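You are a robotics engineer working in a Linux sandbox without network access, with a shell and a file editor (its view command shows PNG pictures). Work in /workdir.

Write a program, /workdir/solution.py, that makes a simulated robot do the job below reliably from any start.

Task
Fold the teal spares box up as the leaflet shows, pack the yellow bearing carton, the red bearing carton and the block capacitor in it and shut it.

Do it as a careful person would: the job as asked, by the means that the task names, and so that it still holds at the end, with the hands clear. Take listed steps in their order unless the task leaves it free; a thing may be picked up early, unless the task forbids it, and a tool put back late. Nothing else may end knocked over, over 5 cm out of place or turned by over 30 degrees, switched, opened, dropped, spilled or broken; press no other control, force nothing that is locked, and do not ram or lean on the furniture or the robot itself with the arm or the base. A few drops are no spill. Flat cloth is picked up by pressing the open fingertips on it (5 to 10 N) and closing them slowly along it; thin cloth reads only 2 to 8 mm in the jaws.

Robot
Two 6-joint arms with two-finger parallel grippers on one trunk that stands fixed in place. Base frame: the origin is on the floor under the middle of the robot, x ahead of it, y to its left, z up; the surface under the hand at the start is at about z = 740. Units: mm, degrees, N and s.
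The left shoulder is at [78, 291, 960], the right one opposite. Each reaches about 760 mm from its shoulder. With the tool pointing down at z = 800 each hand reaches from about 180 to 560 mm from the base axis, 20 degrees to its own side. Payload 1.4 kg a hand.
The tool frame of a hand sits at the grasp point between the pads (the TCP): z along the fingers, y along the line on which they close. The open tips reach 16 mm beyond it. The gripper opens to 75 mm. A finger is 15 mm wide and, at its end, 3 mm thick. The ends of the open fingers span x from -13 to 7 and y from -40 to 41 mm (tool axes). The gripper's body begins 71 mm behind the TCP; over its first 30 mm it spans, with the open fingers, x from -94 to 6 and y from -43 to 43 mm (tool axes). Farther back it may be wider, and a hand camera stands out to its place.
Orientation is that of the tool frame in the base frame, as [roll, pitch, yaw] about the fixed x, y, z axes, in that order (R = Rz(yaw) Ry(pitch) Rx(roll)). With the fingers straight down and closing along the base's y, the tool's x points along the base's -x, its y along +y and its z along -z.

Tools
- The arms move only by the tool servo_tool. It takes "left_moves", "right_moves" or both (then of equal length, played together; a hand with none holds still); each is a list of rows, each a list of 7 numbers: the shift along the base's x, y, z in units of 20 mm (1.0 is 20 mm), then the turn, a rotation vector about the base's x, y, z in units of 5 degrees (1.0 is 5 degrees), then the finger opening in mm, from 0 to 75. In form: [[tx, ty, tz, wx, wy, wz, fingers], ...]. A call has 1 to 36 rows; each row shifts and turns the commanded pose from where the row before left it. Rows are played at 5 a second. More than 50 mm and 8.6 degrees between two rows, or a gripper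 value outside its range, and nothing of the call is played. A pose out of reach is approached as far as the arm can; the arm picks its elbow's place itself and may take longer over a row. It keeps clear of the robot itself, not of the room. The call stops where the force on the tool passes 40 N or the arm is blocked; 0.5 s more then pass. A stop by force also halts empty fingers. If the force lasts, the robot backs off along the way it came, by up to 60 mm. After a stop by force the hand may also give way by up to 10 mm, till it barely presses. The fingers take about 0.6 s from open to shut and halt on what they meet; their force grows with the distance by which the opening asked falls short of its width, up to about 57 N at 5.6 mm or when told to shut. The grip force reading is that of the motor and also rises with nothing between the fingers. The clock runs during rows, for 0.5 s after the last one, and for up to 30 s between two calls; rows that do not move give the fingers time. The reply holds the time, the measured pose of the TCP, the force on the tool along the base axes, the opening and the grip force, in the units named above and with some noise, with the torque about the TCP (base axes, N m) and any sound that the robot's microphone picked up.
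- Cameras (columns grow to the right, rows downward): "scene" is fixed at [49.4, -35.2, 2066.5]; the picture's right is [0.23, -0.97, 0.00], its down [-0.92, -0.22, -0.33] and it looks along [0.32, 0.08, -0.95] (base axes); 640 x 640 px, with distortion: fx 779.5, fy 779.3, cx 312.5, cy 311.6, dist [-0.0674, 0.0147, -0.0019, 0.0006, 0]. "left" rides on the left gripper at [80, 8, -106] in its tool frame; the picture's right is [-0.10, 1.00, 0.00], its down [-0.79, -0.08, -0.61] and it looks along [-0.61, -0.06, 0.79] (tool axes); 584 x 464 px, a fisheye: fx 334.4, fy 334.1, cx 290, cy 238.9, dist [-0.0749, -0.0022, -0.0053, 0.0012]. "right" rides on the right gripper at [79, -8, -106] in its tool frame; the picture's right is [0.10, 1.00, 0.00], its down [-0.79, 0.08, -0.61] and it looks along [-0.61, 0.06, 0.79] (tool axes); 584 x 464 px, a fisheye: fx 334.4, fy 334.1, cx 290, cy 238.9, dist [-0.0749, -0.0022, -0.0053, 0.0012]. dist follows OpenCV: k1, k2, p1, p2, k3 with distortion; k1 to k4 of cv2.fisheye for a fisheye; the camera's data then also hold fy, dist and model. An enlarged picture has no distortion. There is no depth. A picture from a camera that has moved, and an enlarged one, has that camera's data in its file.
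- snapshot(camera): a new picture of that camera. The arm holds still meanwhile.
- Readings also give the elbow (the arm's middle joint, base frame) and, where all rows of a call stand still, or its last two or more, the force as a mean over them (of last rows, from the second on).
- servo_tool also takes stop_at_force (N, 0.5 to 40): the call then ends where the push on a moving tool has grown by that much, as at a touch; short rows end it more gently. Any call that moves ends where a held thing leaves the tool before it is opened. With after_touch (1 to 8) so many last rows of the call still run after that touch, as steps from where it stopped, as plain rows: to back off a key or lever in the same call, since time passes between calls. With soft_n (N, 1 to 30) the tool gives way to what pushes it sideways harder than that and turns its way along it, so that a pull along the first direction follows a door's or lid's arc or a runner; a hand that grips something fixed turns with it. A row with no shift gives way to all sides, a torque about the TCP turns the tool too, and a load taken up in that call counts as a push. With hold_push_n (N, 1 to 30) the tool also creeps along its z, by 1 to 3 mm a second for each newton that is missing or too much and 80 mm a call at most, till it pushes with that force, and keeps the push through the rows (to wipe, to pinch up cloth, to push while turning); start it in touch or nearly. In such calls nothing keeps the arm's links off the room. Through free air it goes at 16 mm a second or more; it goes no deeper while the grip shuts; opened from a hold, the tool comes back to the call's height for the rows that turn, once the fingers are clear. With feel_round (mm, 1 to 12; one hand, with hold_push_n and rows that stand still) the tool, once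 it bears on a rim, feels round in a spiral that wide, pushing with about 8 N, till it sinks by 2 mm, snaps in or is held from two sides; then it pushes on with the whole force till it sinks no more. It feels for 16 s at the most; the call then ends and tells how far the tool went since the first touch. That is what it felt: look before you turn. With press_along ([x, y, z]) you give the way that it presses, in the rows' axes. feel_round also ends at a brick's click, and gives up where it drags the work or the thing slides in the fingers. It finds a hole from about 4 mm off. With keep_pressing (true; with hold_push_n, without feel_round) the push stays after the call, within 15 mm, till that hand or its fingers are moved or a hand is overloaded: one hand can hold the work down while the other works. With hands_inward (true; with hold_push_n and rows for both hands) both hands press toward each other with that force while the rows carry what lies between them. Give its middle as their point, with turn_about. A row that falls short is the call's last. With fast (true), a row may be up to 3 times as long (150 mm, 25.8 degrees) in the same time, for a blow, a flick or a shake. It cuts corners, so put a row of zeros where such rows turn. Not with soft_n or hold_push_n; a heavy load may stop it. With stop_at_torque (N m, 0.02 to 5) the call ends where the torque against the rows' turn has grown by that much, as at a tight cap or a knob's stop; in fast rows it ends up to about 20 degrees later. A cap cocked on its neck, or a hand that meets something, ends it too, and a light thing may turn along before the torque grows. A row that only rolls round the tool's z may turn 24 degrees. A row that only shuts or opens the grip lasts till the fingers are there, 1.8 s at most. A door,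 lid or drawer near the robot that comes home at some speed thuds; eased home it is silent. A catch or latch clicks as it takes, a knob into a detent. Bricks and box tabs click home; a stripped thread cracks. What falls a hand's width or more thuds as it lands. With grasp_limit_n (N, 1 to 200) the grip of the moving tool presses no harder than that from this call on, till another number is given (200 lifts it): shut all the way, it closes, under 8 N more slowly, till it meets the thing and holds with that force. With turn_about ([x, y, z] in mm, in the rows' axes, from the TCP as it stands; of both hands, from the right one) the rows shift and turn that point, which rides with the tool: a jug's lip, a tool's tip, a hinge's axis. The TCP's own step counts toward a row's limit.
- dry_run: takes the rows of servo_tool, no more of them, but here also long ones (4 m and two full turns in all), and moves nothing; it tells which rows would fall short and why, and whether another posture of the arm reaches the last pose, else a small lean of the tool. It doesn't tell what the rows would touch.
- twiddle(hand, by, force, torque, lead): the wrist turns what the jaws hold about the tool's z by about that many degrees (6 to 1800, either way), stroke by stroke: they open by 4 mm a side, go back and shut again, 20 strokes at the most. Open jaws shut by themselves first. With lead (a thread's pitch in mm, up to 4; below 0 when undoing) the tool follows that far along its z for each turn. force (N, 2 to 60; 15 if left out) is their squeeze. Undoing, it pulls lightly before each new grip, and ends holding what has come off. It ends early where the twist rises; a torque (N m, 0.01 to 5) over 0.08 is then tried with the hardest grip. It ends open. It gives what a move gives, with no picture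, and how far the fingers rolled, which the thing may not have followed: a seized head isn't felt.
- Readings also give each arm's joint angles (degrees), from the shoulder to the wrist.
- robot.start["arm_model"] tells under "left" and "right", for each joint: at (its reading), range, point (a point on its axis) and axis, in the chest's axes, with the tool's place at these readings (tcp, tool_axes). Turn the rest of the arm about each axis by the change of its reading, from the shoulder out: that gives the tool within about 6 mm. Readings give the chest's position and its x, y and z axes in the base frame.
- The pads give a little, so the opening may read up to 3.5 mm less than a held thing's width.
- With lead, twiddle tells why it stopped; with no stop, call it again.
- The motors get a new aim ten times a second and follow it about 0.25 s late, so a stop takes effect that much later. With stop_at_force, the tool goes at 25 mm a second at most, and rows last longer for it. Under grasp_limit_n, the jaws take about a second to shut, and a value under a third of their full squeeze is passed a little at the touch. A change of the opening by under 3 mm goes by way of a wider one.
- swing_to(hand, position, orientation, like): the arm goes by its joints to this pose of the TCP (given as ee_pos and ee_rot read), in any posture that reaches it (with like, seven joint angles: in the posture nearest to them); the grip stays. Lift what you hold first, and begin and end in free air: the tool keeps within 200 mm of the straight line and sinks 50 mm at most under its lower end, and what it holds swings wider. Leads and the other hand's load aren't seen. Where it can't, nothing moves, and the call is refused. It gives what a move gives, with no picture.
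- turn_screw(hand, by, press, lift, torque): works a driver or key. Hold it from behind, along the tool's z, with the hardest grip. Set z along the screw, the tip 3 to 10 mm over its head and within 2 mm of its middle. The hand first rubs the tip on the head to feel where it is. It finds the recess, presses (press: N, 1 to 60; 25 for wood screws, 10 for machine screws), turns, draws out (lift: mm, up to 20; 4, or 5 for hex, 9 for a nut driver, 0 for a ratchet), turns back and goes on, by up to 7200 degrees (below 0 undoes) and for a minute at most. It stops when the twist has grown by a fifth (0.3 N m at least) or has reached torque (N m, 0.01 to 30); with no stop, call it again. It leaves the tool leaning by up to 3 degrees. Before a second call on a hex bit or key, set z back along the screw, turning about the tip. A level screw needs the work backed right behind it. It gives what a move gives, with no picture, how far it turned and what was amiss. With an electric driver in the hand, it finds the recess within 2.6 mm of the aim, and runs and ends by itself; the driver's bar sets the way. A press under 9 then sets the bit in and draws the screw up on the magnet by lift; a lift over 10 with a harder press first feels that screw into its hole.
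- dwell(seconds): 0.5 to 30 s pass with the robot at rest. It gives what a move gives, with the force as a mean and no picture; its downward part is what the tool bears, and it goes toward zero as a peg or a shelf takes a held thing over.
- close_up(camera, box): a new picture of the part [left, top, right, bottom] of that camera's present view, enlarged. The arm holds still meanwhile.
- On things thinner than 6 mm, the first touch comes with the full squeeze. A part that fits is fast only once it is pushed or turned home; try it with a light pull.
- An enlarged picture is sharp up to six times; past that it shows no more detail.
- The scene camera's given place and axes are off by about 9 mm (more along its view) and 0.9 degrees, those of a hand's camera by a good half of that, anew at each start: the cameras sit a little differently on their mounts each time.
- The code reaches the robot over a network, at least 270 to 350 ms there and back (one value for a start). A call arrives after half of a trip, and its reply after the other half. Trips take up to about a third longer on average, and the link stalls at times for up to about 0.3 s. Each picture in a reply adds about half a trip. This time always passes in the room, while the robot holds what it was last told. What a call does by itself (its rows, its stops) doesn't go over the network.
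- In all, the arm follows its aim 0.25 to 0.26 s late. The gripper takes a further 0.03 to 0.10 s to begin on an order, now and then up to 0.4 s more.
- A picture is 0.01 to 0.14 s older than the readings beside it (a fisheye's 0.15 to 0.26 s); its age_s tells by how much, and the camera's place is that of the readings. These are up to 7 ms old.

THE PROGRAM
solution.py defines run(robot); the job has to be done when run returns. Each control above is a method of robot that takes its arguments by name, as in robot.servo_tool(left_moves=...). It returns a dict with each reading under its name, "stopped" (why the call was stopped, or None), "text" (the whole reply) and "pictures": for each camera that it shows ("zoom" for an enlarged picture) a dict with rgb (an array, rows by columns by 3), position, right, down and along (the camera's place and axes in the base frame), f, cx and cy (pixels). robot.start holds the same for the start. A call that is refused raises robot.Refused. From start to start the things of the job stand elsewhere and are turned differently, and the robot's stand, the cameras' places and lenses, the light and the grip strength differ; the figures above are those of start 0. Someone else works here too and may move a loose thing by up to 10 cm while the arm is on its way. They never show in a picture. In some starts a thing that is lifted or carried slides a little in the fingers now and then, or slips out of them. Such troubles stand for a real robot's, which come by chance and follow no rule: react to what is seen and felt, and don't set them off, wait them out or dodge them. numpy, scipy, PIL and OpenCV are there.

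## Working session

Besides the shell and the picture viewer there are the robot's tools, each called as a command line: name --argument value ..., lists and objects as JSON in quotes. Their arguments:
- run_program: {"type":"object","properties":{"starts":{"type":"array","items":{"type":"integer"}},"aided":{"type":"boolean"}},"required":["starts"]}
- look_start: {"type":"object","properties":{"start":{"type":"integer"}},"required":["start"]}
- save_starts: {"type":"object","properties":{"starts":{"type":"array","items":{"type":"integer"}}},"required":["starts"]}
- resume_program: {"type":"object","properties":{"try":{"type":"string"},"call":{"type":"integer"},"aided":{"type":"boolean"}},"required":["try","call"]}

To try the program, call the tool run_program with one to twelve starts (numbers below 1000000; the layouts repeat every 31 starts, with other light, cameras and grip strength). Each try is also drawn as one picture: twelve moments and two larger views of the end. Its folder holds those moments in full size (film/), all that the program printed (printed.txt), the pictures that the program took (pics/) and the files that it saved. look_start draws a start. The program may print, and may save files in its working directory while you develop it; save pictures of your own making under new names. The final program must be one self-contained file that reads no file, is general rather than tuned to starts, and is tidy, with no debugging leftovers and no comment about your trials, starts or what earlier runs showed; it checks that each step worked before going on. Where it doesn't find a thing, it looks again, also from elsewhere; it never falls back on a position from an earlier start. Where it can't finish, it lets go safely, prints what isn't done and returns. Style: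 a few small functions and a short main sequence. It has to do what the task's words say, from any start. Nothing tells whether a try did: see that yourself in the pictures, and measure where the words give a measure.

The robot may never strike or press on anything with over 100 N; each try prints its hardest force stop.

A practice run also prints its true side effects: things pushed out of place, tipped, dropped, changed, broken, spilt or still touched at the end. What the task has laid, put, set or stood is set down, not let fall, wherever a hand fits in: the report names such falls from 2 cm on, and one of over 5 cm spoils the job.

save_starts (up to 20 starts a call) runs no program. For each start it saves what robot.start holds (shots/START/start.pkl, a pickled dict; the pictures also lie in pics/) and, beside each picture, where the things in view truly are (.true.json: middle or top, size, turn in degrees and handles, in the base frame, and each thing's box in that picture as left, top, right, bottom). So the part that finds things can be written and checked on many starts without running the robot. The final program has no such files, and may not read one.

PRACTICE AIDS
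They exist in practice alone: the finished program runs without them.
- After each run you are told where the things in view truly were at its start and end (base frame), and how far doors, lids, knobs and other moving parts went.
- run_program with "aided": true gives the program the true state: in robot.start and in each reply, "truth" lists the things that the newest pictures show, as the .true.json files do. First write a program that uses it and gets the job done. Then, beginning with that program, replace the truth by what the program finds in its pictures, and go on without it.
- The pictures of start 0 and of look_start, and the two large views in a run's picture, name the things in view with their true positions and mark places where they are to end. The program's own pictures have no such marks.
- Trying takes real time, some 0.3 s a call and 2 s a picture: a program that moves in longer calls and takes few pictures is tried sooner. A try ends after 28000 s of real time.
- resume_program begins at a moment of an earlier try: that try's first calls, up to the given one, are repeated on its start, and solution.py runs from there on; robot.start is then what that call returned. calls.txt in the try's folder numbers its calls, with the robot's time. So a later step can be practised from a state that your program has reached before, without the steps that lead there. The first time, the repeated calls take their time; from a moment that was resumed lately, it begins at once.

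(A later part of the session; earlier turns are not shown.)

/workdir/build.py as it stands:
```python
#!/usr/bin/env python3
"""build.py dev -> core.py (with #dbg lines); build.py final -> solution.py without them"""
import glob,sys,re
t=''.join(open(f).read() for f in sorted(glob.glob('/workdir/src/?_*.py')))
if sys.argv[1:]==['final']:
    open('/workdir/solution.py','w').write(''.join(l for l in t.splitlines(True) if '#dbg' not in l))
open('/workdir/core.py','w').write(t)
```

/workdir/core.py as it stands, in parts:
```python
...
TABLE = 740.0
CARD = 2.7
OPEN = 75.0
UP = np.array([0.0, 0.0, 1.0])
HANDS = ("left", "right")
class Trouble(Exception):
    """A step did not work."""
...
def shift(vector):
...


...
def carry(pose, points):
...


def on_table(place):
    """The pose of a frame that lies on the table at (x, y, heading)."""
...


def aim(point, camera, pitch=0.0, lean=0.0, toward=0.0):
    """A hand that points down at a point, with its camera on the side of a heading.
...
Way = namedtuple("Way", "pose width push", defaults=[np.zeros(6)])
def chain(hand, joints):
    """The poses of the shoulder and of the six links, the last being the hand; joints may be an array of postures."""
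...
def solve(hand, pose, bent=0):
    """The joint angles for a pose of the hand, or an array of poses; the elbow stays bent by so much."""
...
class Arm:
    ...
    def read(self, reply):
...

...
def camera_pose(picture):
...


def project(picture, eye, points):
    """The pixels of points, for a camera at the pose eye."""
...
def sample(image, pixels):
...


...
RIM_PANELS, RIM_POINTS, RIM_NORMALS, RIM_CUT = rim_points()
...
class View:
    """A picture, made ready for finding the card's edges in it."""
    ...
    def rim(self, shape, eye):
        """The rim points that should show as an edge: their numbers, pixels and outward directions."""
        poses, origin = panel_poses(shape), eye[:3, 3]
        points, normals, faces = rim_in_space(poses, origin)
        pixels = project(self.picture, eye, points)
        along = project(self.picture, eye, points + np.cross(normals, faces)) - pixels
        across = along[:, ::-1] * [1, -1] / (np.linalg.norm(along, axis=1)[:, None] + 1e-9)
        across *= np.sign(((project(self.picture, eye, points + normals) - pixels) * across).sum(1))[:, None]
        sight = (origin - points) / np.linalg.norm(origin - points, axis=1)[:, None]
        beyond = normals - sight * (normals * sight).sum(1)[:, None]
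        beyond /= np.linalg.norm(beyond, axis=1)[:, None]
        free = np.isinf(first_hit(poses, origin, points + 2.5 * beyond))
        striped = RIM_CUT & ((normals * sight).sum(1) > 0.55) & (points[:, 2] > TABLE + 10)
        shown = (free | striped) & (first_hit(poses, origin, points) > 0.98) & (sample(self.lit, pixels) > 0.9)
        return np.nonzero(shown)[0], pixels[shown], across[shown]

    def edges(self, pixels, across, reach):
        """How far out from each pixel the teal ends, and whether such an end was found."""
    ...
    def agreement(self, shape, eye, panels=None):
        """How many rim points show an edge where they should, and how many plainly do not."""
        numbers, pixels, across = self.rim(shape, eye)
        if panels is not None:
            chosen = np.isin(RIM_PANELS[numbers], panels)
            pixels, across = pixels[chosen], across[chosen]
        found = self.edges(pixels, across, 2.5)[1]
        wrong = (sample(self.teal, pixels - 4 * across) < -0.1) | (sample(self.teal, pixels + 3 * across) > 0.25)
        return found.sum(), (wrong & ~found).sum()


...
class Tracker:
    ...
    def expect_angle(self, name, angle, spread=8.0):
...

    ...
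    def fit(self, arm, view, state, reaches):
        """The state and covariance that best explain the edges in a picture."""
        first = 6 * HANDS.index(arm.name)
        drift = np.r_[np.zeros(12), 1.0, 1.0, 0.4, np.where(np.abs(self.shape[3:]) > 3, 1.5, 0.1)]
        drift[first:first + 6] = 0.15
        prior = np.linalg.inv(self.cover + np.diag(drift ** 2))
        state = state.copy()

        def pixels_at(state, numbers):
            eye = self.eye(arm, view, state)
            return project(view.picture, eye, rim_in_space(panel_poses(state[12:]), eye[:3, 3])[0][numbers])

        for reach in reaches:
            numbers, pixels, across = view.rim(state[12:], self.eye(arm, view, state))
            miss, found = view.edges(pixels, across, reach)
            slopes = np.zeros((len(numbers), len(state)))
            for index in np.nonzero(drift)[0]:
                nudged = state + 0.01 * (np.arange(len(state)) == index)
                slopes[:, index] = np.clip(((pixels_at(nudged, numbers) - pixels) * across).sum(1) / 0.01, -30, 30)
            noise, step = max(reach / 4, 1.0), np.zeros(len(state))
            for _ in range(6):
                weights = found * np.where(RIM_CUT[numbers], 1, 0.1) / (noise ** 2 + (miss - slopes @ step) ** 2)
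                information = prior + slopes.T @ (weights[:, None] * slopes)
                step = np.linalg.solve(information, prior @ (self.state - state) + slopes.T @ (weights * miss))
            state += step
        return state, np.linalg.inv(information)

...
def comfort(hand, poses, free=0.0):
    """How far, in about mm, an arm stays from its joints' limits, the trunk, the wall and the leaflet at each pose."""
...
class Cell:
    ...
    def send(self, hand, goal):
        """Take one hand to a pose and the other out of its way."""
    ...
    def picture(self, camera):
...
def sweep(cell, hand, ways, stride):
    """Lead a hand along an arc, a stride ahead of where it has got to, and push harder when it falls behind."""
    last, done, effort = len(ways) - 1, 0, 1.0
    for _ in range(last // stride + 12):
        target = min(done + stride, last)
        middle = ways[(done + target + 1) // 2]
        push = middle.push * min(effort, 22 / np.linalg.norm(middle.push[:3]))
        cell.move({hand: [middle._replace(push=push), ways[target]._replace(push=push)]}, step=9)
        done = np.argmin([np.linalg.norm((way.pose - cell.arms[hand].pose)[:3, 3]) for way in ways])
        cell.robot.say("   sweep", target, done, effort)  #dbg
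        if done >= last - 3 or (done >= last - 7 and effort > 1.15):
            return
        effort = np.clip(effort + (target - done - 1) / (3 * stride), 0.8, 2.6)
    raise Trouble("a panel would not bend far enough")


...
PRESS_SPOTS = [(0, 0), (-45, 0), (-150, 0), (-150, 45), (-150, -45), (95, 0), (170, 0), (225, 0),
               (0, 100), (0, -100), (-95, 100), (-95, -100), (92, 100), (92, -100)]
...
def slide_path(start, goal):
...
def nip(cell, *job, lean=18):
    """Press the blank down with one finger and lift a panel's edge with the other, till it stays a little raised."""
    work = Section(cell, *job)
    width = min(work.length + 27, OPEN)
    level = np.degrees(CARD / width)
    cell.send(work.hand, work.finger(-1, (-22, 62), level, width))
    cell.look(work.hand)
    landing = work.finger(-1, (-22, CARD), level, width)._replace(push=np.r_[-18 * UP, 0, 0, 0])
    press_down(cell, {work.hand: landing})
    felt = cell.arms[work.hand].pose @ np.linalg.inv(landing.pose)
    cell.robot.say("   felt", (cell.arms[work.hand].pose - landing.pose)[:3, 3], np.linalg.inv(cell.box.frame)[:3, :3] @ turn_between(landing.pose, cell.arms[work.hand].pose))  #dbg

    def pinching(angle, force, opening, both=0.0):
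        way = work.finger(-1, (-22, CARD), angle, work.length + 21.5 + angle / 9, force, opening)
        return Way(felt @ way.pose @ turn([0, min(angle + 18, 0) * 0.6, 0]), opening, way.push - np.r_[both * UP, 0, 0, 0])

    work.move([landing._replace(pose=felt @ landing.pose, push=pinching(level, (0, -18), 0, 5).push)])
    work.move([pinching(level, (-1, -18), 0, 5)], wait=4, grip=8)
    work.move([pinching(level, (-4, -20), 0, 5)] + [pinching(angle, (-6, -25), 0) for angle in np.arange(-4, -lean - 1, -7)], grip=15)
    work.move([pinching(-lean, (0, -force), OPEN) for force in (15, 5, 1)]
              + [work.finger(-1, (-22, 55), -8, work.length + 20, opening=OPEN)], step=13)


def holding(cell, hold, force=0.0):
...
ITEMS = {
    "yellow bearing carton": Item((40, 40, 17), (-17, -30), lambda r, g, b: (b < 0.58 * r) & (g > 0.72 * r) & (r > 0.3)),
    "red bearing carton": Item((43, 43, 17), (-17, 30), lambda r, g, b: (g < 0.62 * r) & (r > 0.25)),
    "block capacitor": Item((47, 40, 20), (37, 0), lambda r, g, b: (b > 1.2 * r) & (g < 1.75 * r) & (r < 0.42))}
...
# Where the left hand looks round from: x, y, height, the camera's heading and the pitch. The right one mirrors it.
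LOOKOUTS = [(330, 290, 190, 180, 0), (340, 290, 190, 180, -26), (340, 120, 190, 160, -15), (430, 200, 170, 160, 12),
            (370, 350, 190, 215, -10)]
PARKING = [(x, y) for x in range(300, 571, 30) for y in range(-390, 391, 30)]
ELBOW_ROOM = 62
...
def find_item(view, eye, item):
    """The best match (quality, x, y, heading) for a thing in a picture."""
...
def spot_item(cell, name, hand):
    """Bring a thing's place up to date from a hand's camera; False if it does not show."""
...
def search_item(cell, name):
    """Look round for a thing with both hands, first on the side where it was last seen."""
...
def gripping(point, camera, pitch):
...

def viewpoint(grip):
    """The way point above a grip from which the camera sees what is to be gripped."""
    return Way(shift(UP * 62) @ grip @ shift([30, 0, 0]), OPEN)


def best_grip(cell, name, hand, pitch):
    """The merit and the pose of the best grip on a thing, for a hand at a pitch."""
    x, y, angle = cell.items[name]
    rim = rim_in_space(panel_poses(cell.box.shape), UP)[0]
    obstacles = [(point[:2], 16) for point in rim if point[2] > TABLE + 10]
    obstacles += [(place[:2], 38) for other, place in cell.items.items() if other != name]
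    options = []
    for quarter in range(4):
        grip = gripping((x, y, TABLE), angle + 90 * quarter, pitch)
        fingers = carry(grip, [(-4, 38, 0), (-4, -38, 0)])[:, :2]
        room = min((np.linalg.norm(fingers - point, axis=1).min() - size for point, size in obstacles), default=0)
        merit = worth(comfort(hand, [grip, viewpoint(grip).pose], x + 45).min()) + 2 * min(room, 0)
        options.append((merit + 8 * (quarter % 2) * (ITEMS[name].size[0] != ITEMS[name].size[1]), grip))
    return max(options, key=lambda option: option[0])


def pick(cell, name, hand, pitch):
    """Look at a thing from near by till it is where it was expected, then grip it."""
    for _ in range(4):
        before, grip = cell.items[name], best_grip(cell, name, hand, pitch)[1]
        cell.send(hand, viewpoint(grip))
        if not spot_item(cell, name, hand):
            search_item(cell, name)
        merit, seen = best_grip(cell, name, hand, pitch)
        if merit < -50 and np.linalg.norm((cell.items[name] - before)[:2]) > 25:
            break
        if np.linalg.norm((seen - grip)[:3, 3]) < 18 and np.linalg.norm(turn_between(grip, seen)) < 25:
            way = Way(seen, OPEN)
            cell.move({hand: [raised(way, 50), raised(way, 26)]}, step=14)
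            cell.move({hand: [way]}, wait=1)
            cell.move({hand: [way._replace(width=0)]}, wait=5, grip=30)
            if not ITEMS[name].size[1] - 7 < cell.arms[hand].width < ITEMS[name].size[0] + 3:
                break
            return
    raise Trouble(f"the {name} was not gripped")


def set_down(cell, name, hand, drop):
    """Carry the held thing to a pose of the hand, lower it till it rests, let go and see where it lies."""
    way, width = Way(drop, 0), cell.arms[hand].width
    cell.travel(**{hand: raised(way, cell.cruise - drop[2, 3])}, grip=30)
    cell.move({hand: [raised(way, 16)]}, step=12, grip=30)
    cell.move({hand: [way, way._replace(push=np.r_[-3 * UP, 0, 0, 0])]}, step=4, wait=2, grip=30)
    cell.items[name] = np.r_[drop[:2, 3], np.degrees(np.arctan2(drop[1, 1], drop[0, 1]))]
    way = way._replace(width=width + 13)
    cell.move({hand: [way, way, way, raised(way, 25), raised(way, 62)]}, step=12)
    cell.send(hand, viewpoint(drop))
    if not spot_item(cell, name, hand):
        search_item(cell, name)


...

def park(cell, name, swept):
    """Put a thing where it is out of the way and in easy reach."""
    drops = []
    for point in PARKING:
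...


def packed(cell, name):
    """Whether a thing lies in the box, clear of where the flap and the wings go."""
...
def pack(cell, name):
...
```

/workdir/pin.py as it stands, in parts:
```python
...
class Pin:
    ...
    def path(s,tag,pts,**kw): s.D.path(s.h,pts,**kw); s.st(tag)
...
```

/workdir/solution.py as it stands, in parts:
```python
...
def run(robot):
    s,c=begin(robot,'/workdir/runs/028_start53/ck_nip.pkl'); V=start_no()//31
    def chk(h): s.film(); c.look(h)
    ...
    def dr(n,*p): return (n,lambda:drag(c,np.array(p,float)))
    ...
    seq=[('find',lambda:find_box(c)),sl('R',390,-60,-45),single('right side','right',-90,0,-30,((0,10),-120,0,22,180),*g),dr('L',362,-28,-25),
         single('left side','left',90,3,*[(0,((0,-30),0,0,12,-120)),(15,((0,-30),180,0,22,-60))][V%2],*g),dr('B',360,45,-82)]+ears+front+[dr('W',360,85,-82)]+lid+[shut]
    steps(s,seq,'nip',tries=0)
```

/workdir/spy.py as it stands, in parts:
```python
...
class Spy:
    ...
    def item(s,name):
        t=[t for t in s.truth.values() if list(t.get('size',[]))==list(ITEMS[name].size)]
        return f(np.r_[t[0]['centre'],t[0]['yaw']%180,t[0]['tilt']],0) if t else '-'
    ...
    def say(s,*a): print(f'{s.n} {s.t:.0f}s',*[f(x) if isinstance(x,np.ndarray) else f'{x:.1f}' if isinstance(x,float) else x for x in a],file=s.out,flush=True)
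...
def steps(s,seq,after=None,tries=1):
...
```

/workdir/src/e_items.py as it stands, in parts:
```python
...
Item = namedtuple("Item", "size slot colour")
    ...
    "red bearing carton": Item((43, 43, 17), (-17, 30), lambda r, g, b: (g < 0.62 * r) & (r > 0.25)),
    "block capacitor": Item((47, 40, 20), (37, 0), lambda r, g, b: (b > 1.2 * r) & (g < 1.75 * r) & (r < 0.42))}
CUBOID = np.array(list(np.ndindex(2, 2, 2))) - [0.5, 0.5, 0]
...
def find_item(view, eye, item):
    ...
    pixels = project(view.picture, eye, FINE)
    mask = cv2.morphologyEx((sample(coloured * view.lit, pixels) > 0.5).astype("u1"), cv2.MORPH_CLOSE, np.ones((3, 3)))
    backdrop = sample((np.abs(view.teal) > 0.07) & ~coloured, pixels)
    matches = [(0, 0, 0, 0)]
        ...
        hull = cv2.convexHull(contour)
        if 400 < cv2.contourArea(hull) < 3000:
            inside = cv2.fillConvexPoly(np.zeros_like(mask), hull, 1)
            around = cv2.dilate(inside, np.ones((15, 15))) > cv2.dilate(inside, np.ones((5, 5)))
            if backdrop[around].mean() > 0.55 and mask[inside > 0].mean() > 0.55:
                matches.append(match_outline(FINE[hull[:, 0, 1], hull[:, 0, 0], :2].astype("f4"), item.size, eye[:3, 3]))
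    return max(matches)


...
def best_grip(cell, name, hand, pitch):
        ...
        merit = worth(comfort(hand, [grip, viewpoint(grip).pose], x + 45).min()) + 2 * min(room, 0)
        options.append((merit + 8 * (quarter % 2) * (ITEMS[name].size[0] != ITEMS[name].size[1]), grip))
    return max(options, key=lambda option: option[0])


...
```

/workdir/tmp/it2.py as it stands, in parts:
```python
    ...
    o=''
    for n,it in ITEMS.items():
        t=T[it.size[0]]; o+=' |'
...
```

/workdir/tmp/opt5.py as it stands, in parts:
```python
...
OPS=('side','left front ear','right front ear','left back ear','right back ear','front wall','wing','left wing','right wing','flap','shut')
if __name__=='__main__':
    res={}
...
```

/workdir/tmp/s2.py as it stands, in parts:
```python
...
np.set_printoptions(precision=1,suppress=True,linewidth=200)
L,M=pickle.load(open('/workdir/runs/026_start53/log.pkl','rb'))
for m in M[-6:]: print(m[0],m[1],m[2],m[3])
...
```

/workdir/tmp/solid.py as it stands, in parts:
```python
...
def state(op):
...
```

```bash
cd /workdir; cat > tmp/it3.py <<'E'
import sys,pickle,json,glob,time; sys.path.insert(0,'/workdir')
from core import *
out=[]
for i,c in ((2,'right'),(4,'right'),(6,'right'),(12,'right'),(16,'right'),(23,'right'),(8,'scene'),(0,'scene'),(28,'scene')):
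    st=pickle.load(open(f'/workdir/shots/{i}/start.pkl','rb'))
    j=json.load(open(glob.glob(f'/workdir/shots/{i}/pics/*{c}.true.json')[0])); j=j if isinstance(j,list) else j['things']
    t=[t for t in j if 'capac' in t['name']][0]; v=View(st['pictures'][c]); eye=camera_pose(v.picture)
    G=np.stack(np.meshgrid(np.arange(-60,60,.7),np.arange(-60,60,.7),[0],indexing='ij'),-1)[:,:,0]
    px=project(v.picture,eye,carry(shift(UP*20)@on_table((*t['centre'][:2],t['yaw'])),G)).astype('f4')
    rgb=cv2.GaussianBlur(v.picture["rgb"].astype("f4"), (0, 0), 0.7); n=rgb/np.median(rgb[v.teal < -0.08], 0)
    m=ITEMS['block capacitor'].colour(*np.moveaxis(n,-1,0))
    a=cv2.remap(v.picture['rgb'][...,::-1].copy(),px[...,0],px[...,1],cv2.INTER_CUBIC); b=cv2.remap(m.astype('u1')*255,px[...,0],px[...,1],cv2.INTER_LINEAR)
    cv2.rectangle(a,(86-29,86-34),(86+29,86+34),(0,255,0),1)
    out.append(np.vstack([a,np.dstack([b]*3)]))
cv2.imwrite('/workdir/tmp/a.png',np.hstack(out))
E
python3 tmp/it3.py && echo ok
```

```text
ok
```

View /workdir/tmp/a.png

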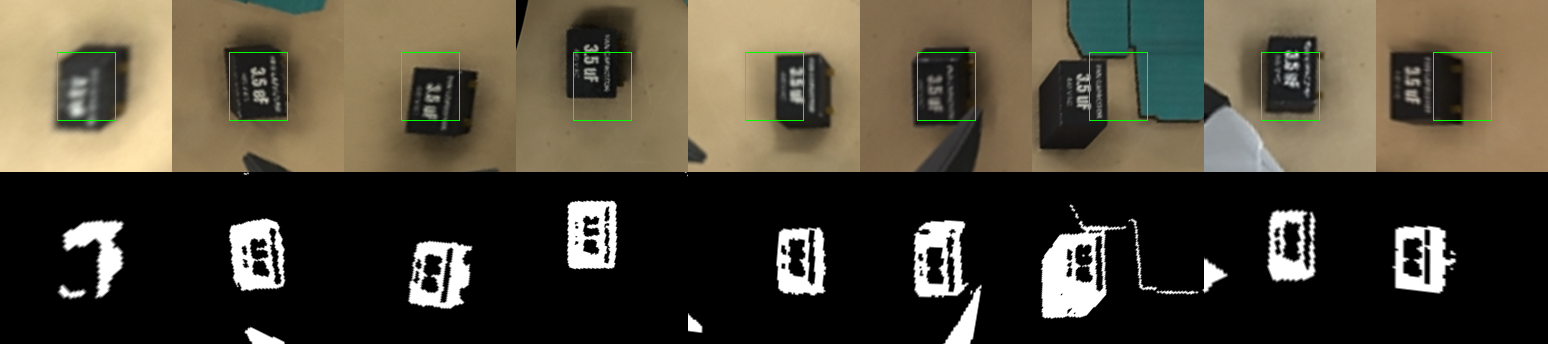

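```bash
cd /workdir; python3 - <<'E'
p='src/e_items.py'; s=open(p).read()
s=s.replace("Item((47, 40, 20), (37, 0), lambda r, g, b: (b > 1.2 * r) & (g < 1.75 * r) & (r < 0.42))","Item((47, 32, 20), (37, 0), lambda r, g, b: (b > 1.15 * r) & (g < 1.6 * r) & (r < 0.55))")
s=s.replace('''cv2.MORPH_CLOSE, np.ones((3, 3)))
''','''cv2.MORPH_CLOSE, np.ones((5, 5)))
    mask = cv2.morphologyEx(mask, cv2.MORPH_OPEN, np.ones((3, 3)))
    blue = sample(rgb[..., 2], pixels)
''')
s=s.replace('''            if backdrop[around].mean() > 0.55 and mask[inside > 0].mean() > 0.55:
''','''            dark, bright = np.percentile(blue[cv2.erode(inside, np.ones((7, 7))) > 0], [15, 95])
            if backdrop[around].mean() > 0.55 and mask[inside > 0].mean() > 0.55 and bright > 1.6 * dark + 10:
''').replace("if 400 < cv2.contourArea(hull) < 3000:","if 400 < cv2.contourArea(hull) < 3000 and min(cv2.minAreaRect(hull)[1]) > 14:")
s=s.replace("8 * (quarter % 2)","25 * (quarter % 2)")
open(p,'w').write(s)
p='spy.py'; s=open(p).read()
s=s.replace("list(t.get('size',[]))==list(ITEMS[name].size)","t.get('size',[0])[0]==ITEMS[name].size[0]")
open(p,'w').write(s)
E
./build.py; sed -i 's/for n,it in ITEMS.items():/for n,it in list(ITEMS.items())[int(sys.argv[1]):]:/' tmp/it2.py; python3 tmp/it2.py 2 | paste - - - -
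```

```text
0  | 85:13 50:36 -	1  | 72:12 - -	2  | 76:18 - 80:9	3  | 92:13 - -
4  | 50:305! 77:18 87:3	5  | 79:25 55:13 57:23	6  | - 69:38 82:12	7  | 84:26 60:15 79:329!
8  | 91:23 54:65 76:10	9  | 67:18 - 59:23	10  | 82:17 76:29 75:28	11  | - - -
12  | 83:23 - 94:18	13  | 86:12 80:23 -	14  | 86:9 - 75:14	15  | - - 59:14
16  | - 65:39 76:16	17  | 74:13 54:30 -	18  | 79:18 - 58:32	19  | - 68:32 75:20
20  | 82:5 78:281! 79:20	21  | 78:6 70:33 74:48	22  | - - 80:8	23  | 65:23 - -
24  | - 71:13 -	25  | 82:16 - -	26  | 85:36 72:64 -	27  | 77:28 - -
28  | 73:36 - -	29  | - - 77:9	30  | 77:23 - 68:38	
```

```bash
cd /workdir; python3 - <<'E'
import sys,pickle; sys.path.insert(0,'/workdir')
from core import *
out=[]
for i,c in ((7,'right'),(20,'left'),(4,'scene')):
    v=View(pickle.load(open(f'/workdir/shots/{i}/start.pkl','rb'))['pictures'][c]); e=camera_pose(v.picture); r=find_item(v,e,ITEMS['block capacitor']); print(np.round(r,2))
    p=project(v.picture,e,np.array([r[1],r[2],750.])); out.append(cv2.resize(cv2.getRectSubPix(v.picture['rgb'],(100,100),tuple(map(float,p))),(300,300))[...,::-1])
cv2.imwrite('tmp/a.png',np.hstack(out))
E
```

```text
[   0.79  167.49 -313.56   87.  ]
[   0.78  166.18 -210.81   87.  ]
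[   0.5   420.62 -465.39  174.  ]
```

View /workdir/tmp/a.png

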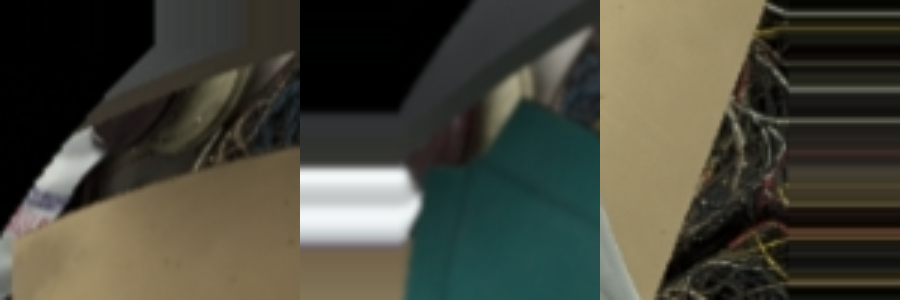

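```bash
cd /workdir; python3 - <<'E'
p='src/e_items.py'; s=open(p).read()
s=s.replace("if 400 < cv2.contourArea(hull) < 3000 and min(cv2.minAreaRect(hull)[1]) > 14:","whole = (hull > 0).all() and (hull < np.subtract(mask.shape[::-1], 1)).all()\n        if whole and 400 < cv2.contourArea(hull) < 3000 and min(cv2.minAreaRect(hull)[1]) > 14:")
s=s.replace('''def park(cell, name, swept):''','''def swept_by(path):
    """The points of the table that the flat blank covers along a path."""
    points = np.r_[RIM_POINTS[::2], np.pad(PRESS_SPOTS, ((0, 0), (0, 1)))]
    return np.concatenate([carry(on_table(place), points)[:, :2] for place in path[::2]])


def park(cell, name, swept):''')
open(p,'w').write(s)
p='src/c_cell.py'; s=open(p).read()
s=s.replace('''        cell.robot.say("   sweep", target, done, effort)  #dbg
''','''        cell.robot.say("   sweep", target, done, effort)  #dbg
        if done > target + 28:
            raise Trouble("a finger slipped off a panel")
''')
open(p,'w').write(s)
p='solution.py'; s=open(p).read()
s=s.replace("front+[dr('W',360,85,-82)]+lid+[shut]","front+[('park',prk),dr('W',360,85,-82)]+lid+[(n.split()[0],lambda n=n:pk(n)) for n in ITEMS]+[shut]")
s=s.replace("    g=[","""    def prk():
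        search_item(c,'block capacitor'); sw=swept_by(np.r_[slide_path(np.array([390,-60,-45.]),np.array([362,-28,-25.])),slide_path(np.array([362,-28,-25.]),np.array([360,45,-82.]))])
        park(c,'block capacitor',sw)
    def pk(n):
        if n not in c.items: search_item(c,n)
        for k in range(3):
            pack(c,n); s.say('packed',packed(c,n))
            if packed(c,n): break
    g=[""")
s=s.replace("tries=0","tries=1")
open(p,'w').write(s)
E
./build.py; python3 - <<'E'
import sys; sys.path.insert(0,'/workdir')
from core import *
print([round(comfort('left',[aim((x,y,TABLE+h),c,p)])[0]) for x,y,h,c,p in LOOKOUTS])
F=on_table((360,85,-82))
for n,it in ITEMS.items(): print([round(comfort(h,[gripping(carry(F,(*it.slot,CARD)),c,p)])[0]) for h,c in (('left',98),('right',-82)) for p in (10,22)])
E
```

```text
[35, -19, -11, 59, 10]
[102, 82, 67, 89]
[111, 109, 12, 62]
[109, 114, 82, 110]
```

resume_program --try "028_start53" --call 169 --aided true

```text
start 53: the program ran to its end; ended at 705 s after 143 calls; force stops 0; side effects: none; picture: runs/031_start53/film.png
truly, at the start (base frame, mm): teal spares box middle [483.0, 2.0, 741.0], turned -157.0 degrees; bearing carton middle [335.0, 324.0, 748.0], turned 118.0 degrees; teal spares box inside top [484.0, 0.0, 743.0], turned -157.0 degrees; bearing carton middle [542.0, 443.0, 748.0], turned -41.0 degrees; block capacitor middle [280.0, -210.0, 750.0], turned 137.0 degrees; teal spares box right side middle [391.0, -38.0, 741.0], turned to -0.0 degrees (shut 90.0, open 0.0); teal spares box right back ear middle [428.0, -125.0, 741.0], turned to 0.0 degrees (shut 90.0, open 0.0); teal spares box right front ear middle [353.0, 52.0, 741.0], turned to -0.0 degrees (shut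 90.0, open 0.0); teal spares box inner wall middle [425.0, 140.0, 741.0], turned to 0.0 degrees (shut 90.0, open 0.0); teal spares box right lid wing middle [474.0, -208.0, 741.0], turned to 0.0 degrees (shut 90.0, open 0.0); teal spares box wall top middle [435.0, 115.0, 741.0], turned to -0.0 degrees (shut 90.0, open 0.0); teal spares box back wall middle [521.0, -86.0, 741.0], turned to -0.0 degrees (shut 90.0, open 0.0); teal spares box front wall middle [446.0, 90.0, 741.0], turned to -0.0 degrees (shut 90.0, open 0.0); teal spares box lid middle [556.0, -170.0, 741.0], turned to 0.0 degrees (shut 90.0, open 0.0); teal spares box left front ear middle [538.0, 131.0, 741.0], turned to -0.0 degrees (shut 90.0, open 0.0); teal spares box left side middle [576.0, 41.0, 741.0], turned to -0.0 degrees (shut 90.0, open 0.0)
truly, at the end (base frame, mm): teal spares box middle [355.0, 77.0, 741.0], turned -174.0 degrees; bearing carton middle [322.0, 90.0, 751.0], turned 95.0 degrees; teal spares box inside top [355.0, 75.0, 743.0], turned -174.0 degrees; bearing carton middle [542.0, 443.0, 748.0], turned -41.0 degrees; block capacitor middle [288.0, -333.0, 750.0], turned 82.0 degrees; teal spares box lid flap middle [382.0, -193.0, 746.0], turned to 12.0 degrees (shut 90.0, open 0.0); teal spares box wall top middle [348.0, 145.0, 790.0], turned to 79.8 degrees (shut 90.0, open 0.0); teal spares box front wall middle [348.0, 149.0, 766.0], turned to 89.5 degrees (shut 90.0, open 0.0); teal spares box inner wall middle [349.0, 142.0, 767.0], turned to 99.2 degrees (shut 90.0, open 0.0); teal spares box left front ear middle [396.0, 150.0, 766.0], turned to 89.6 degrees (shut 90.0, open 0.0); teal spares box right lid wing middle [304.0, -118.0, 759.0], turned to 96.6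 degrees (shut 90.0, open 0.0); teal spares box right front ear middle [301.0, 141.0, 766.0], turned to 89.6 degrees (shut 90.0, open 0.0); teal spares box lid middle [373.0, -108.0, 741.0], turned to -0.0 degrees (shut 90.0, open 0.0); teal spares box left lid wing middle [444.0, -104.0, 760.0], turned to 94.7 degrees (shut 90.0, open 0.0); teal spares box left side middle [431.0, 85.0, 766.0], turned to 89.7 degrees (shut 90.0, open 0.0); teal spares box right side middle [279.0, 70.0, 766.0], turned to 89.5 degrees (shut 90.0, open 0.0)
truly, parts that move: teal spares box right side turns from 90 (shut) to 0 (open) degrees: -0 at the start, -0 to 90 on the way, 89.5 at the end; teal spares box right back ear turns from 90 (shut) to 0 (open) degrees: 0 at the start, 0 to 88.3 on the way, 88.2 at the end; teal spares box right front ear turns from 90 (shut) to 0 (open) degrees: -0 at the start, -0 to 93.2 on the way, 89.6 at the end; teal spares box inner wall turns from 90 (shut) to 0 (open) degrees: 0 at the start, 0 to 112 on the way, 99.2 at the end; teal spares box right lid wing turns from 90 (shut) to 0 (open) degrees: 0 at the start, 0 to 172 on the way, 96.6 at the end; teal spares box wall top turns from 90 (shut) to 0 (open) degrees: -0 at the start, -0 to 97.2 on the way, 79.8 at the end; teal spares box back wall turns from 90 (shut) to 0 (open) degrees: -0 at the start, -0.1 to 0.4 on the way, 0 at the end; teal spares box front wall turns from 90 (shut) to 0 (open) degrees: -0 at the start, -0 to 90.6 on the way, 89.5 at the end
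```

```bash
cd /workdir; grep -E "spot|move |=====|TROUBLE|EXC|packed|lost|stopped|click" runs/031_start53/out.txt | cut -c1-220; ./sh.py 031_start53 197 213 | cut -c1-150;  tail -14 runs/031_start53/out.txt | cut -c1-150
```

```text
191 450s   . l[-77 -2 27] e[-5 -2 3] w17 F[0 0 -7] r[35 -2 6] e[2 -1 3] w0 F[0 0 -22] box(365,31,0,-83,t0) wt=80 iw=100 fw=90 lfe=90 rfe=90 rbe=88 lbe=88 rs=90 ls=90   heard: click, click
195 456s ===== front
197 461s    spot block capacitor right 86.1 [259.1 -202.2 138.0] [249 -208 750 131 0]
197 461s move block capacitor right 0 107.0 [300.0 -330.0 743.5]
199 466s    spot block capacitor right 92.7 [258.6 -200.7 132.0] [249 -208 750 131 0]
208 487s    spot block capacitor right 84.5 [301.2 -331.2 78.0] [288 -333 750 82 0]
208 487s ===== park
215 503s ===== W
247 566s ===== left_wing
280 630s ===== right_wing
290 656s look l lost 90 64 [358.2 84.9 -83.0] off [2.2 1.0 -1.4 3.0 -0.7 1.1] fw=86 wt=90 iw=90 flap=-2 ls=88 lfe=90 lbe=89 lw=94 rs=88 rfe=90 rbe=87 rw=96
290 656s look l lost again 87 62 [358.2 84.9 -83.0] off [2.2 1.0 -1.4 3.0 -0.7 1.1] fw=86 wt=90 iw=90 flap=-2 ls=88 lfe=90 lbe=89 lw=94 rs=88 rfe=90 rbe=87 rw=96
290 656s TROUBLE the box does not show as expected
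292 660s ===== flap
294 667s    spot yellow bearing carton left 93.2 [329.6 339.7 27.0] [335 324 748 118 0]
294 667s move yellow bearing carton left 10 58.3 [326.4 98.1 747.3]
296 672s    spot yellow bearing carton left 95.8 [329.8 338.6 30.0] [335 324 748 118 0]
305 693s    spot yellow bearing carton left 0 [0.0 0.0 0.0] [322 90 751 95 0]
307 698s    spot yellow bearing carton left 74.3 [322.1 99.8 9.0] [322 90 751 95 0]
307 698s packed True
307 698s ===== yellow
309 700s    spot red bearing carton left 0 [0.0 0.0 0.0] [542 443 748 139 0]
310 703s TROUBLE the left hand could not get where it should
197spot block capacitor right 86.1 [259.1 -202.2 138.0] [249 -208 750 131 0]
197move block capacitor right 0 107.0 [300.0 -330.0 743.5]
198 r[243 -166 64] e[0 -2 -1] w75 l[-254 -1 144] e[0 0 -1] w75 box(365,32,1,-83,t0) wt=80 rbe=88 fw=90 iw=99 rs=90 lbe=88 
199spot block capacitor right 92.7 [258.6 -200.7 132.0] [249 -208 750 131 0]
200 r[222 -142 29] e[0 -1 0] w75 
201 r[221 -143 2] e[-1 -2 -2] w75 
202 r[221 -145 1] e[-1 -3 -2] w46 
203 r[354 -118 83] e[-2 0 -2] w46 ls=90 
204 r[355 -120 20] e[-1 -2 0] w46 
205 r[355 -120 1] e[-1 -1 -2] w46 F[0 0 -3] 
206 r[354 -118 64] e[-2 0 -1] w59 
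207 r[345 -148 64] e[-3 -1 -1] w75 l[-254 -2 144] e[0 0 -1] w75 
208spot block capacitor right 84.5 [301.2 -331.2 78.0] [288 -333 750 82 0]
208===== park
208drag left side left 90 0 45.0
209 l[1 75 76] e[1 -1 1] w50 r[316 -83 144] e[-4 0 -1] w75 
211 l[1 76 27] e[1 -1 1] w50 
212 l[1 76 25] e[1 0 -1] w2 box(365,32,1,-84,t0) 
213 l[-46 75 25] e[1 0 -1] w2 box(357,77,1,-83,t0) 
302 688s   . l[-17 -32 8] e[0 -2 1] w39 F[0 0 -3] box(355,77,0,-84,t0) rs=90 rfe=90 iw=99 fw=90 wt=80 rbe=88 lfe=90 ls=90 lbe=88 lf=12   
303 691s   . l[-16 -30 70] e[1 0 1] w52 box(355,77,0,-84,t0) wt=80 rs=90 rfe=90 iw=99 fw=90 rbe=88 lfe=90 ls=90 lbe=88 lf=12   
304 693s   . l[-47 -30 65] e[-1 -0 1] w75 r[370 -74 144] e[1 -1 -1] w75 box(355,77,0,-84,t0) wt=80 rfe=90 iw=99 fw=90 rs=90 lfe=90 ls=90 rbe=88 lbe=88
305 693s    spot yellow bearing carton left 0 [0.0 0.0 0.0] [322 90 751 95 0]
306 698s   . l[-205 -2 193] e[2 1 3] w75 r[370 -74 144] e[1 -1 -1] w75 box(355,77,0,-84,t0) lf=12 wt=80 fw=90 iw=99 rfe=90 lfe=90 rlw=97 llw=95 ls=90 
307 698s    spot yellow bearing carton left 74.3 [322.1 99.8 9.0] [322 90 751 95 0]
307 698s packed True
307 698s ===== yellow
308 700s   . l[-205 -2 193] e[2 1 3] w75 r[370 -74 144] e[1 -1 -1] w75 box(355,77,0,-84,t0) lf=12 wt=80 fw=90 iw=99 lfe=90 rfe=90 rlw=97 llw=95 ls=90 
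309 700s    spot red bearing carton left 0 [0.0 0.0 0.0] [542 443 748 139 0]
310 703s   . l[-205 4 191] e[1 -3 1] w75 r[370 -74 144] e[1 -1 -1] w75 box(355,77,0,-84,t0) lf=12 wt=80 fw=90 iw=99 lfe=90 rlw=97 rfe=90 llw=95 ls=90 
310 703s TROUBLE the left hand could not get where it should
311 703s film
312 705s   . l[-205 0 191] e[-0 -4 -0] w75 r[370 -76 143] e[0 -1 -1] w75 box(355,77,0,-84,t0) lf=12 wt=80 fw=90 iw=99 lfe=90 rlw=97 rfe=90 llw=95 ls=9
```

```bash
cd /workdir; cat tmp/ov.py | head -30; ls runs/031_start53/pics | grep png | tr '\n' ' '
```

```text
import json,pickle,numpy as np,cv2
for s in range(31):
    T={}
    L=[]
    for c in ['scene','left','right']:
        for t in json.load(open(f'shots/{s}/pics/000_{c}.true.json'))['things']:
            key=(t['name'],tuple(t.get('centre',t.get('top'))))
            if key not in T: T[key]=t
    b=[t for t in T.values() if t['name']=='teal spares box'][0]
    out=f"{s:2d} box {b['centre']} {b['size']} {b['yaw']}"
    for t in T.values():
        if not t['name'].startswith('teal'):
            out+=f" | {t['name'][:6]} {[int(v) for v in t['centre'][:2]]} {[int(v) for v in t['size']]} {int(t['yaw'])}"
    print(out)
ims=[pickle.load(open(f'shots/{s}/start.pkl','rb'))['pictures']['scene']['rgb'] for s in range(12)]
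ims=[cv2.resize(i,(480,480),interpolation=cv2.INTER_AREA) for i in ims]
cv2.imwrite('tmp/ov.png',np.vstack([np.hstack(ims[i*4:i*4+4]) for i in range(3)])[:,:,::-1])
212_right.png 215_left.png 237_zoom.png 238_left.png 240_right.png 242_right.png 252_right.png 254_left.png 259_left.png 262_right.png 270_left.png 274_right.png 293_zoom.png 294_right.png 297_right.png 306_left.png 309_right.png 328_zoom.png 329_right.png 331_right.png 339_left.png 340_zoom.png 344_left.png 346_left.png 355_left.png 357_left.png 359_left.png 362_zoom.png 
```

```bash
cd /workdir; cat > ovl.py <<'E'
#!/usr/bin/env python3
"""ovl.py RUN look_n[:picfile] ... -> tmp/a.png overlays (n = call number in out.txt); plain pics by name"""
import sys,pickle,json,glob,re; sys.path.insert(0,'/workdir')
from core import *
def load(f):
    p=json.load(open(f[:-4]+'.json')); p['rgb']=cv2.imread(f)[...,::-1].copy(); return p
if __name__=='__main__':
  run='/workdir/runs/'+sys.argv[1]; L=pickle.load(open(run+'/log.pkl','rb'))[0]; out=[]
  for a in sys.argv[2:]:
    n,_,name=a.rpartition(':'); pic=load(f'{run}/pics/{name}.png'); im=np.ascontiguousarray((255*(pic['rgb'][...,::-1]/255)**.7).astype('u1'))
    if n:
        l=[l for l in L if l['n']==int(n)][0]; v=View(pic); h=l['hand']; k=6*HANDS.index(h); st=l['state']
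        eye=chain(h,solve(h,camera_pose(pic)@np.linalg.inv(l['lens']))+st[k:k+6])[6]@l['mount']@l['lens']
        nums,px,ac=v.rim(st[12:],eye); found=v.edges(px,ac,2.5)[1]; wrong=(sample(v.teal,px-4*ac)<-.1)|(sample(v.teal,px+3*ac)>.25)
        for p,f,w in zip(px,found,wrong): cv2.circle(im,tuple(np.rint(p).astype(int)),2,(0,255,0) if f else (0,0,255) if w else (255,0,255),-1)
    im=cv2.resize(im,(584,464)); cv2.putText(im,a,(4,16),0,.5,(0,255,255)); out.append(im)
  c=min(len(out),3); out+=[0*out[0]]*(-len(out)%c)
  cv2.imwrite('/workdir/tmp/a.png',np.vstack([np.hstack(out[k:k+c]) for k in range(0,len(out),c)]))
E
chmod +x ovl.py; ./ovl.py 031_start53 290:339_left 355_left 357_left
```

```text
(no output)
```

View /workdir/tmp/a.png

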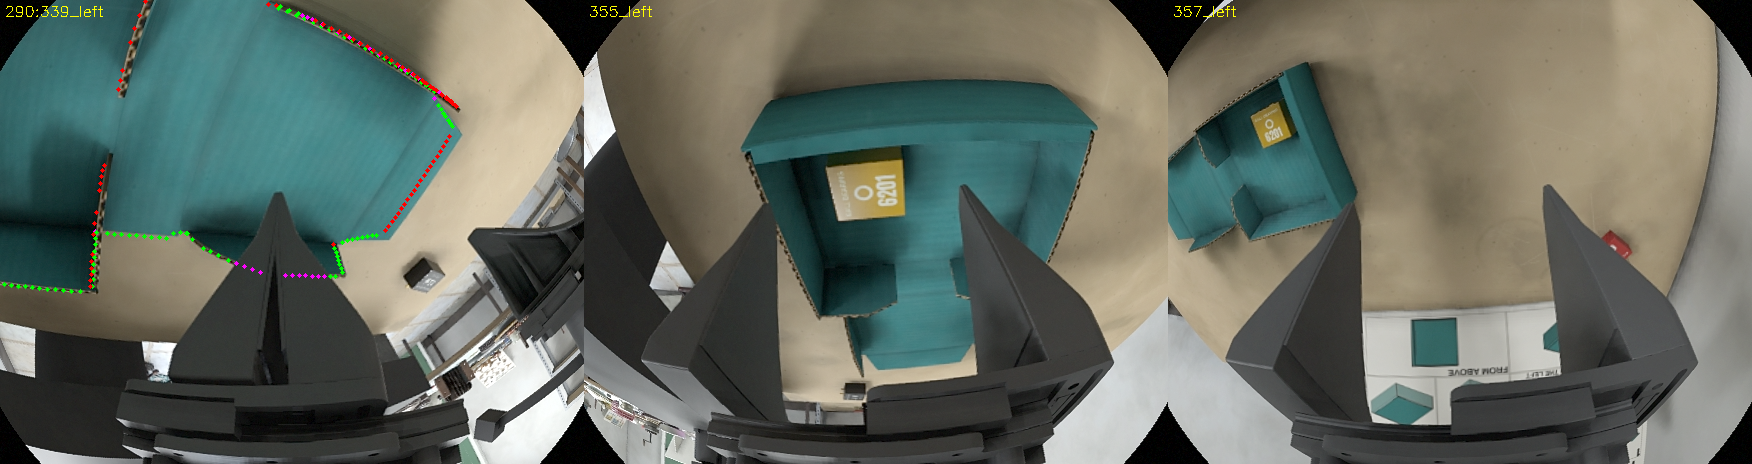

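```bash
cd /workdir; python3 - <<'E'
import sys; sys.path.insert(0,'/workdir')
from ovl import *
p=load('runs/031_start53/pics/355_left.png'); v=View(p); n=p['rgb']/np.median(p['rgb'][v.teal<-.08],0)
for x,y in ((250,175),(262,200),(275,212),(300,168),(312,200),(280,155),(60,250),(200,60),(400,60),(150,200),(520,150)): print(np.round(n[y,x]/n[y,x,0],2),round(n[y,x,0],2),end=' ')
E
python3 - <<'E'
p='/workdir/src/b_box.py'; s=open(p).read()
s=s.replace("return np.nonzero(shown)[0], pixels[shown], across[shown]","return np.nonzero(shown)[0], pixels[shown], across[shown], ~striped[shown]")
s=s.replace('''        numbers, pixels, across = self.rim(shape, eye)
        if panels is not None:
            chosen = np.isin(RIM_PANELS[numbers], panels)
            pixels, across = pixels[chosen], across[chosen]
        found = self.edges(pixels, across, 2.5)[1]
        wrong = (sample(self.teal, pixels - 4 * across) < -0.1) | (sample(self.teal, pixels + 3 * across) > 0.25)
        return found.sum(), (wrong & ~found).sum()
''','''        numbers, pixels, across, plain = self.rim(shape, eye)
        chosen = np.isin(RIM_PANELS[numbers], RIM_PANELS if panels is None else panels)
        found = self.edges(pixels, across, 2.5)[1]
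        wrong = (sample(self.teal, pixels - 4 * across) < -0.1) | (sample(self.teal, pixels + 3 * across) > 0.25)
        return (found & chosen).sum(), (wrong & plain & chosen & ~found).sum()
''')
s=s.replace("numbers, pixels, across = view.rim(state[12:], self.eye(arm, view, state))","numbers, pixels, across, _ = view.rim(state[12:], self.eye(arm, view, state))")
open(p,'w').write(s)
p='/workdir/ovl.py'; s=open(p).read()
s=s.replace("nums,px,ac=v.rim","nums,px,ac,pl=v.rim").replace("(sample(v.teal,px+3*ac)>.25)\n","(sample(v.teal,px+3*ac)>.25); wrong&=pl\n"); open(p,'w').write(s)
p='/workdir/src/d_fold.py'; s=open(p).read()
s=s.replace('''work.length + 20, opening=OPEN)], step=13)
''','''work.length + 20, opening=OPEN)], step=13)
    cell.box.expect_angle(work.name, 11, 3)
''')
open(p,'w').write(s)
p='/workdir/src/e_items.py'; s=open(p).read()
s=s.replace("(b < 0.58 * r) & (g > 0.72 * r)","(b < 0.74 * r) & (g > 0.72 * r)").replace("(g < 0.62 * r) & (r > 0.25)","(g < 0.72 * r) & (r > 0.25)")
a=s.index("LOOKOUTS = "); b=s.index("PARKING =")
s=s[:a]+"LOOKOUTS = [(330, 290, 160, 180, 0), (330, 130, 160, 160, -4), (400, 370, 160, 195, 8), (450, 190, 160, 165, 20)]\n"+s[b:]
a=s.index("def viewpoint"); b=s.index("def best_grip")
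s=s[:a]+'''def locate(cell, name, hand, grip):
    """Look for a thing from above a grip, then from higher up, where glare falls elsewhere, then everywhere."""
    for pose in (shift(UP * 62) @ grip, shift(UP * 100) @ grip @ shift([30, 30, 0])):
        cell.send(hand, Way(pose, OPEN))
        if spot_item(cell, name, hand):
            return
    search_item(cell, name)


'''+s[b:]
s=s.replace("[grip, viewpoint(grip).pose]","[grip, shift(UP * 80) @ grip]")
s=s.replace('''        cell.send(hand, viewpoint(grip))
        if not spot_item(cell, name, hand):
            search_item(cell, name)
''','''        locate(cell, name, hand, grip)
''').replace('''    cell.send(hand, viewpoint(drop))
    if not spot_item(cell, name, hand):
        search_item(cell, name)
''','''    locate(cell, name, hand, drop)
''')
open(p,'w').write(s)
p='/workdir/solution.py'; s=open(p).read()
s=s.replace("028_start53/ck_nip.pkl","031_start53/ck_right_wing.pkl").replace("steps(s,seq,'nip'","steps(s,seq,'right_wing'")
open(p,'w').write(s)
E
./build.py; python3 - <<'E'
import sys; sys.path.insert(0,'/workdir')
from core import *
print([round(comfort('left',[aim((x,y,TABLE+h),c,p)])[0]) for x,y,h,c,p in LOOKOUTS])
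E
python3 tmp/it2.py 0 | cut -d'|' -f2,3 | paste - - | head -8; head -2 runs/031_start53/calls.txt; tail -1 runs/031_start53/calls.txt
```

```text
[1.   0.99 0.89] 1.2 [1.   1.04 1.11] 1.51 [1.   0.96 0.84] 1.5 [1.   0.89 0.37] 1.37 [1.   1.07 1.1 ] 1.81 [1.   1.41 0.57] 0.16 [1.   1.13 1.41] 0.14 [1.   1.01 1.01] 0.79 [1.   1.03 1.01] 0.84 [1.   1.01 1.03] 0.91 [1.   1.   0.99] 1.23 [49, 33, 58, 84]
 - 88:19 92:24 | - - 97:30 	 - 93:8 88:18 | - - 96:16 
 92:38 86:3 83:43 | 90:30 96:7 - 	 67:11 95:11 - | - 95:8 95:21 
 - 96:26 88:31 | 89:30 85:38 96:34 	 89:29 94:20 78:42 | 79:31 91:23 - 
 - 92:5 75:71! | 90:21 97:1 89:77! 	 85:25 93:7 86:25 | 59:33 - 92:27 
 93:38 - 93:38 | 91:33 86:28 - 	 74:16 58:11 86:33 | 89:8 87:6 91:37 
 85:21 - 72:68 | - 81:27 89:51 	 - - - | - 97:13 88:30 
 - - 77:59 | - 93:29 86:42 	 93:16 - 82:52 | - 94:23 95:33 
 - - 80:35 | - 95:10 94:37 	 88:25 91:7 93:12 | - 96:7 97:7 
1 1.7 s swing_to
2 2.8 s swing_to
312 704.9 s servo_tool
```

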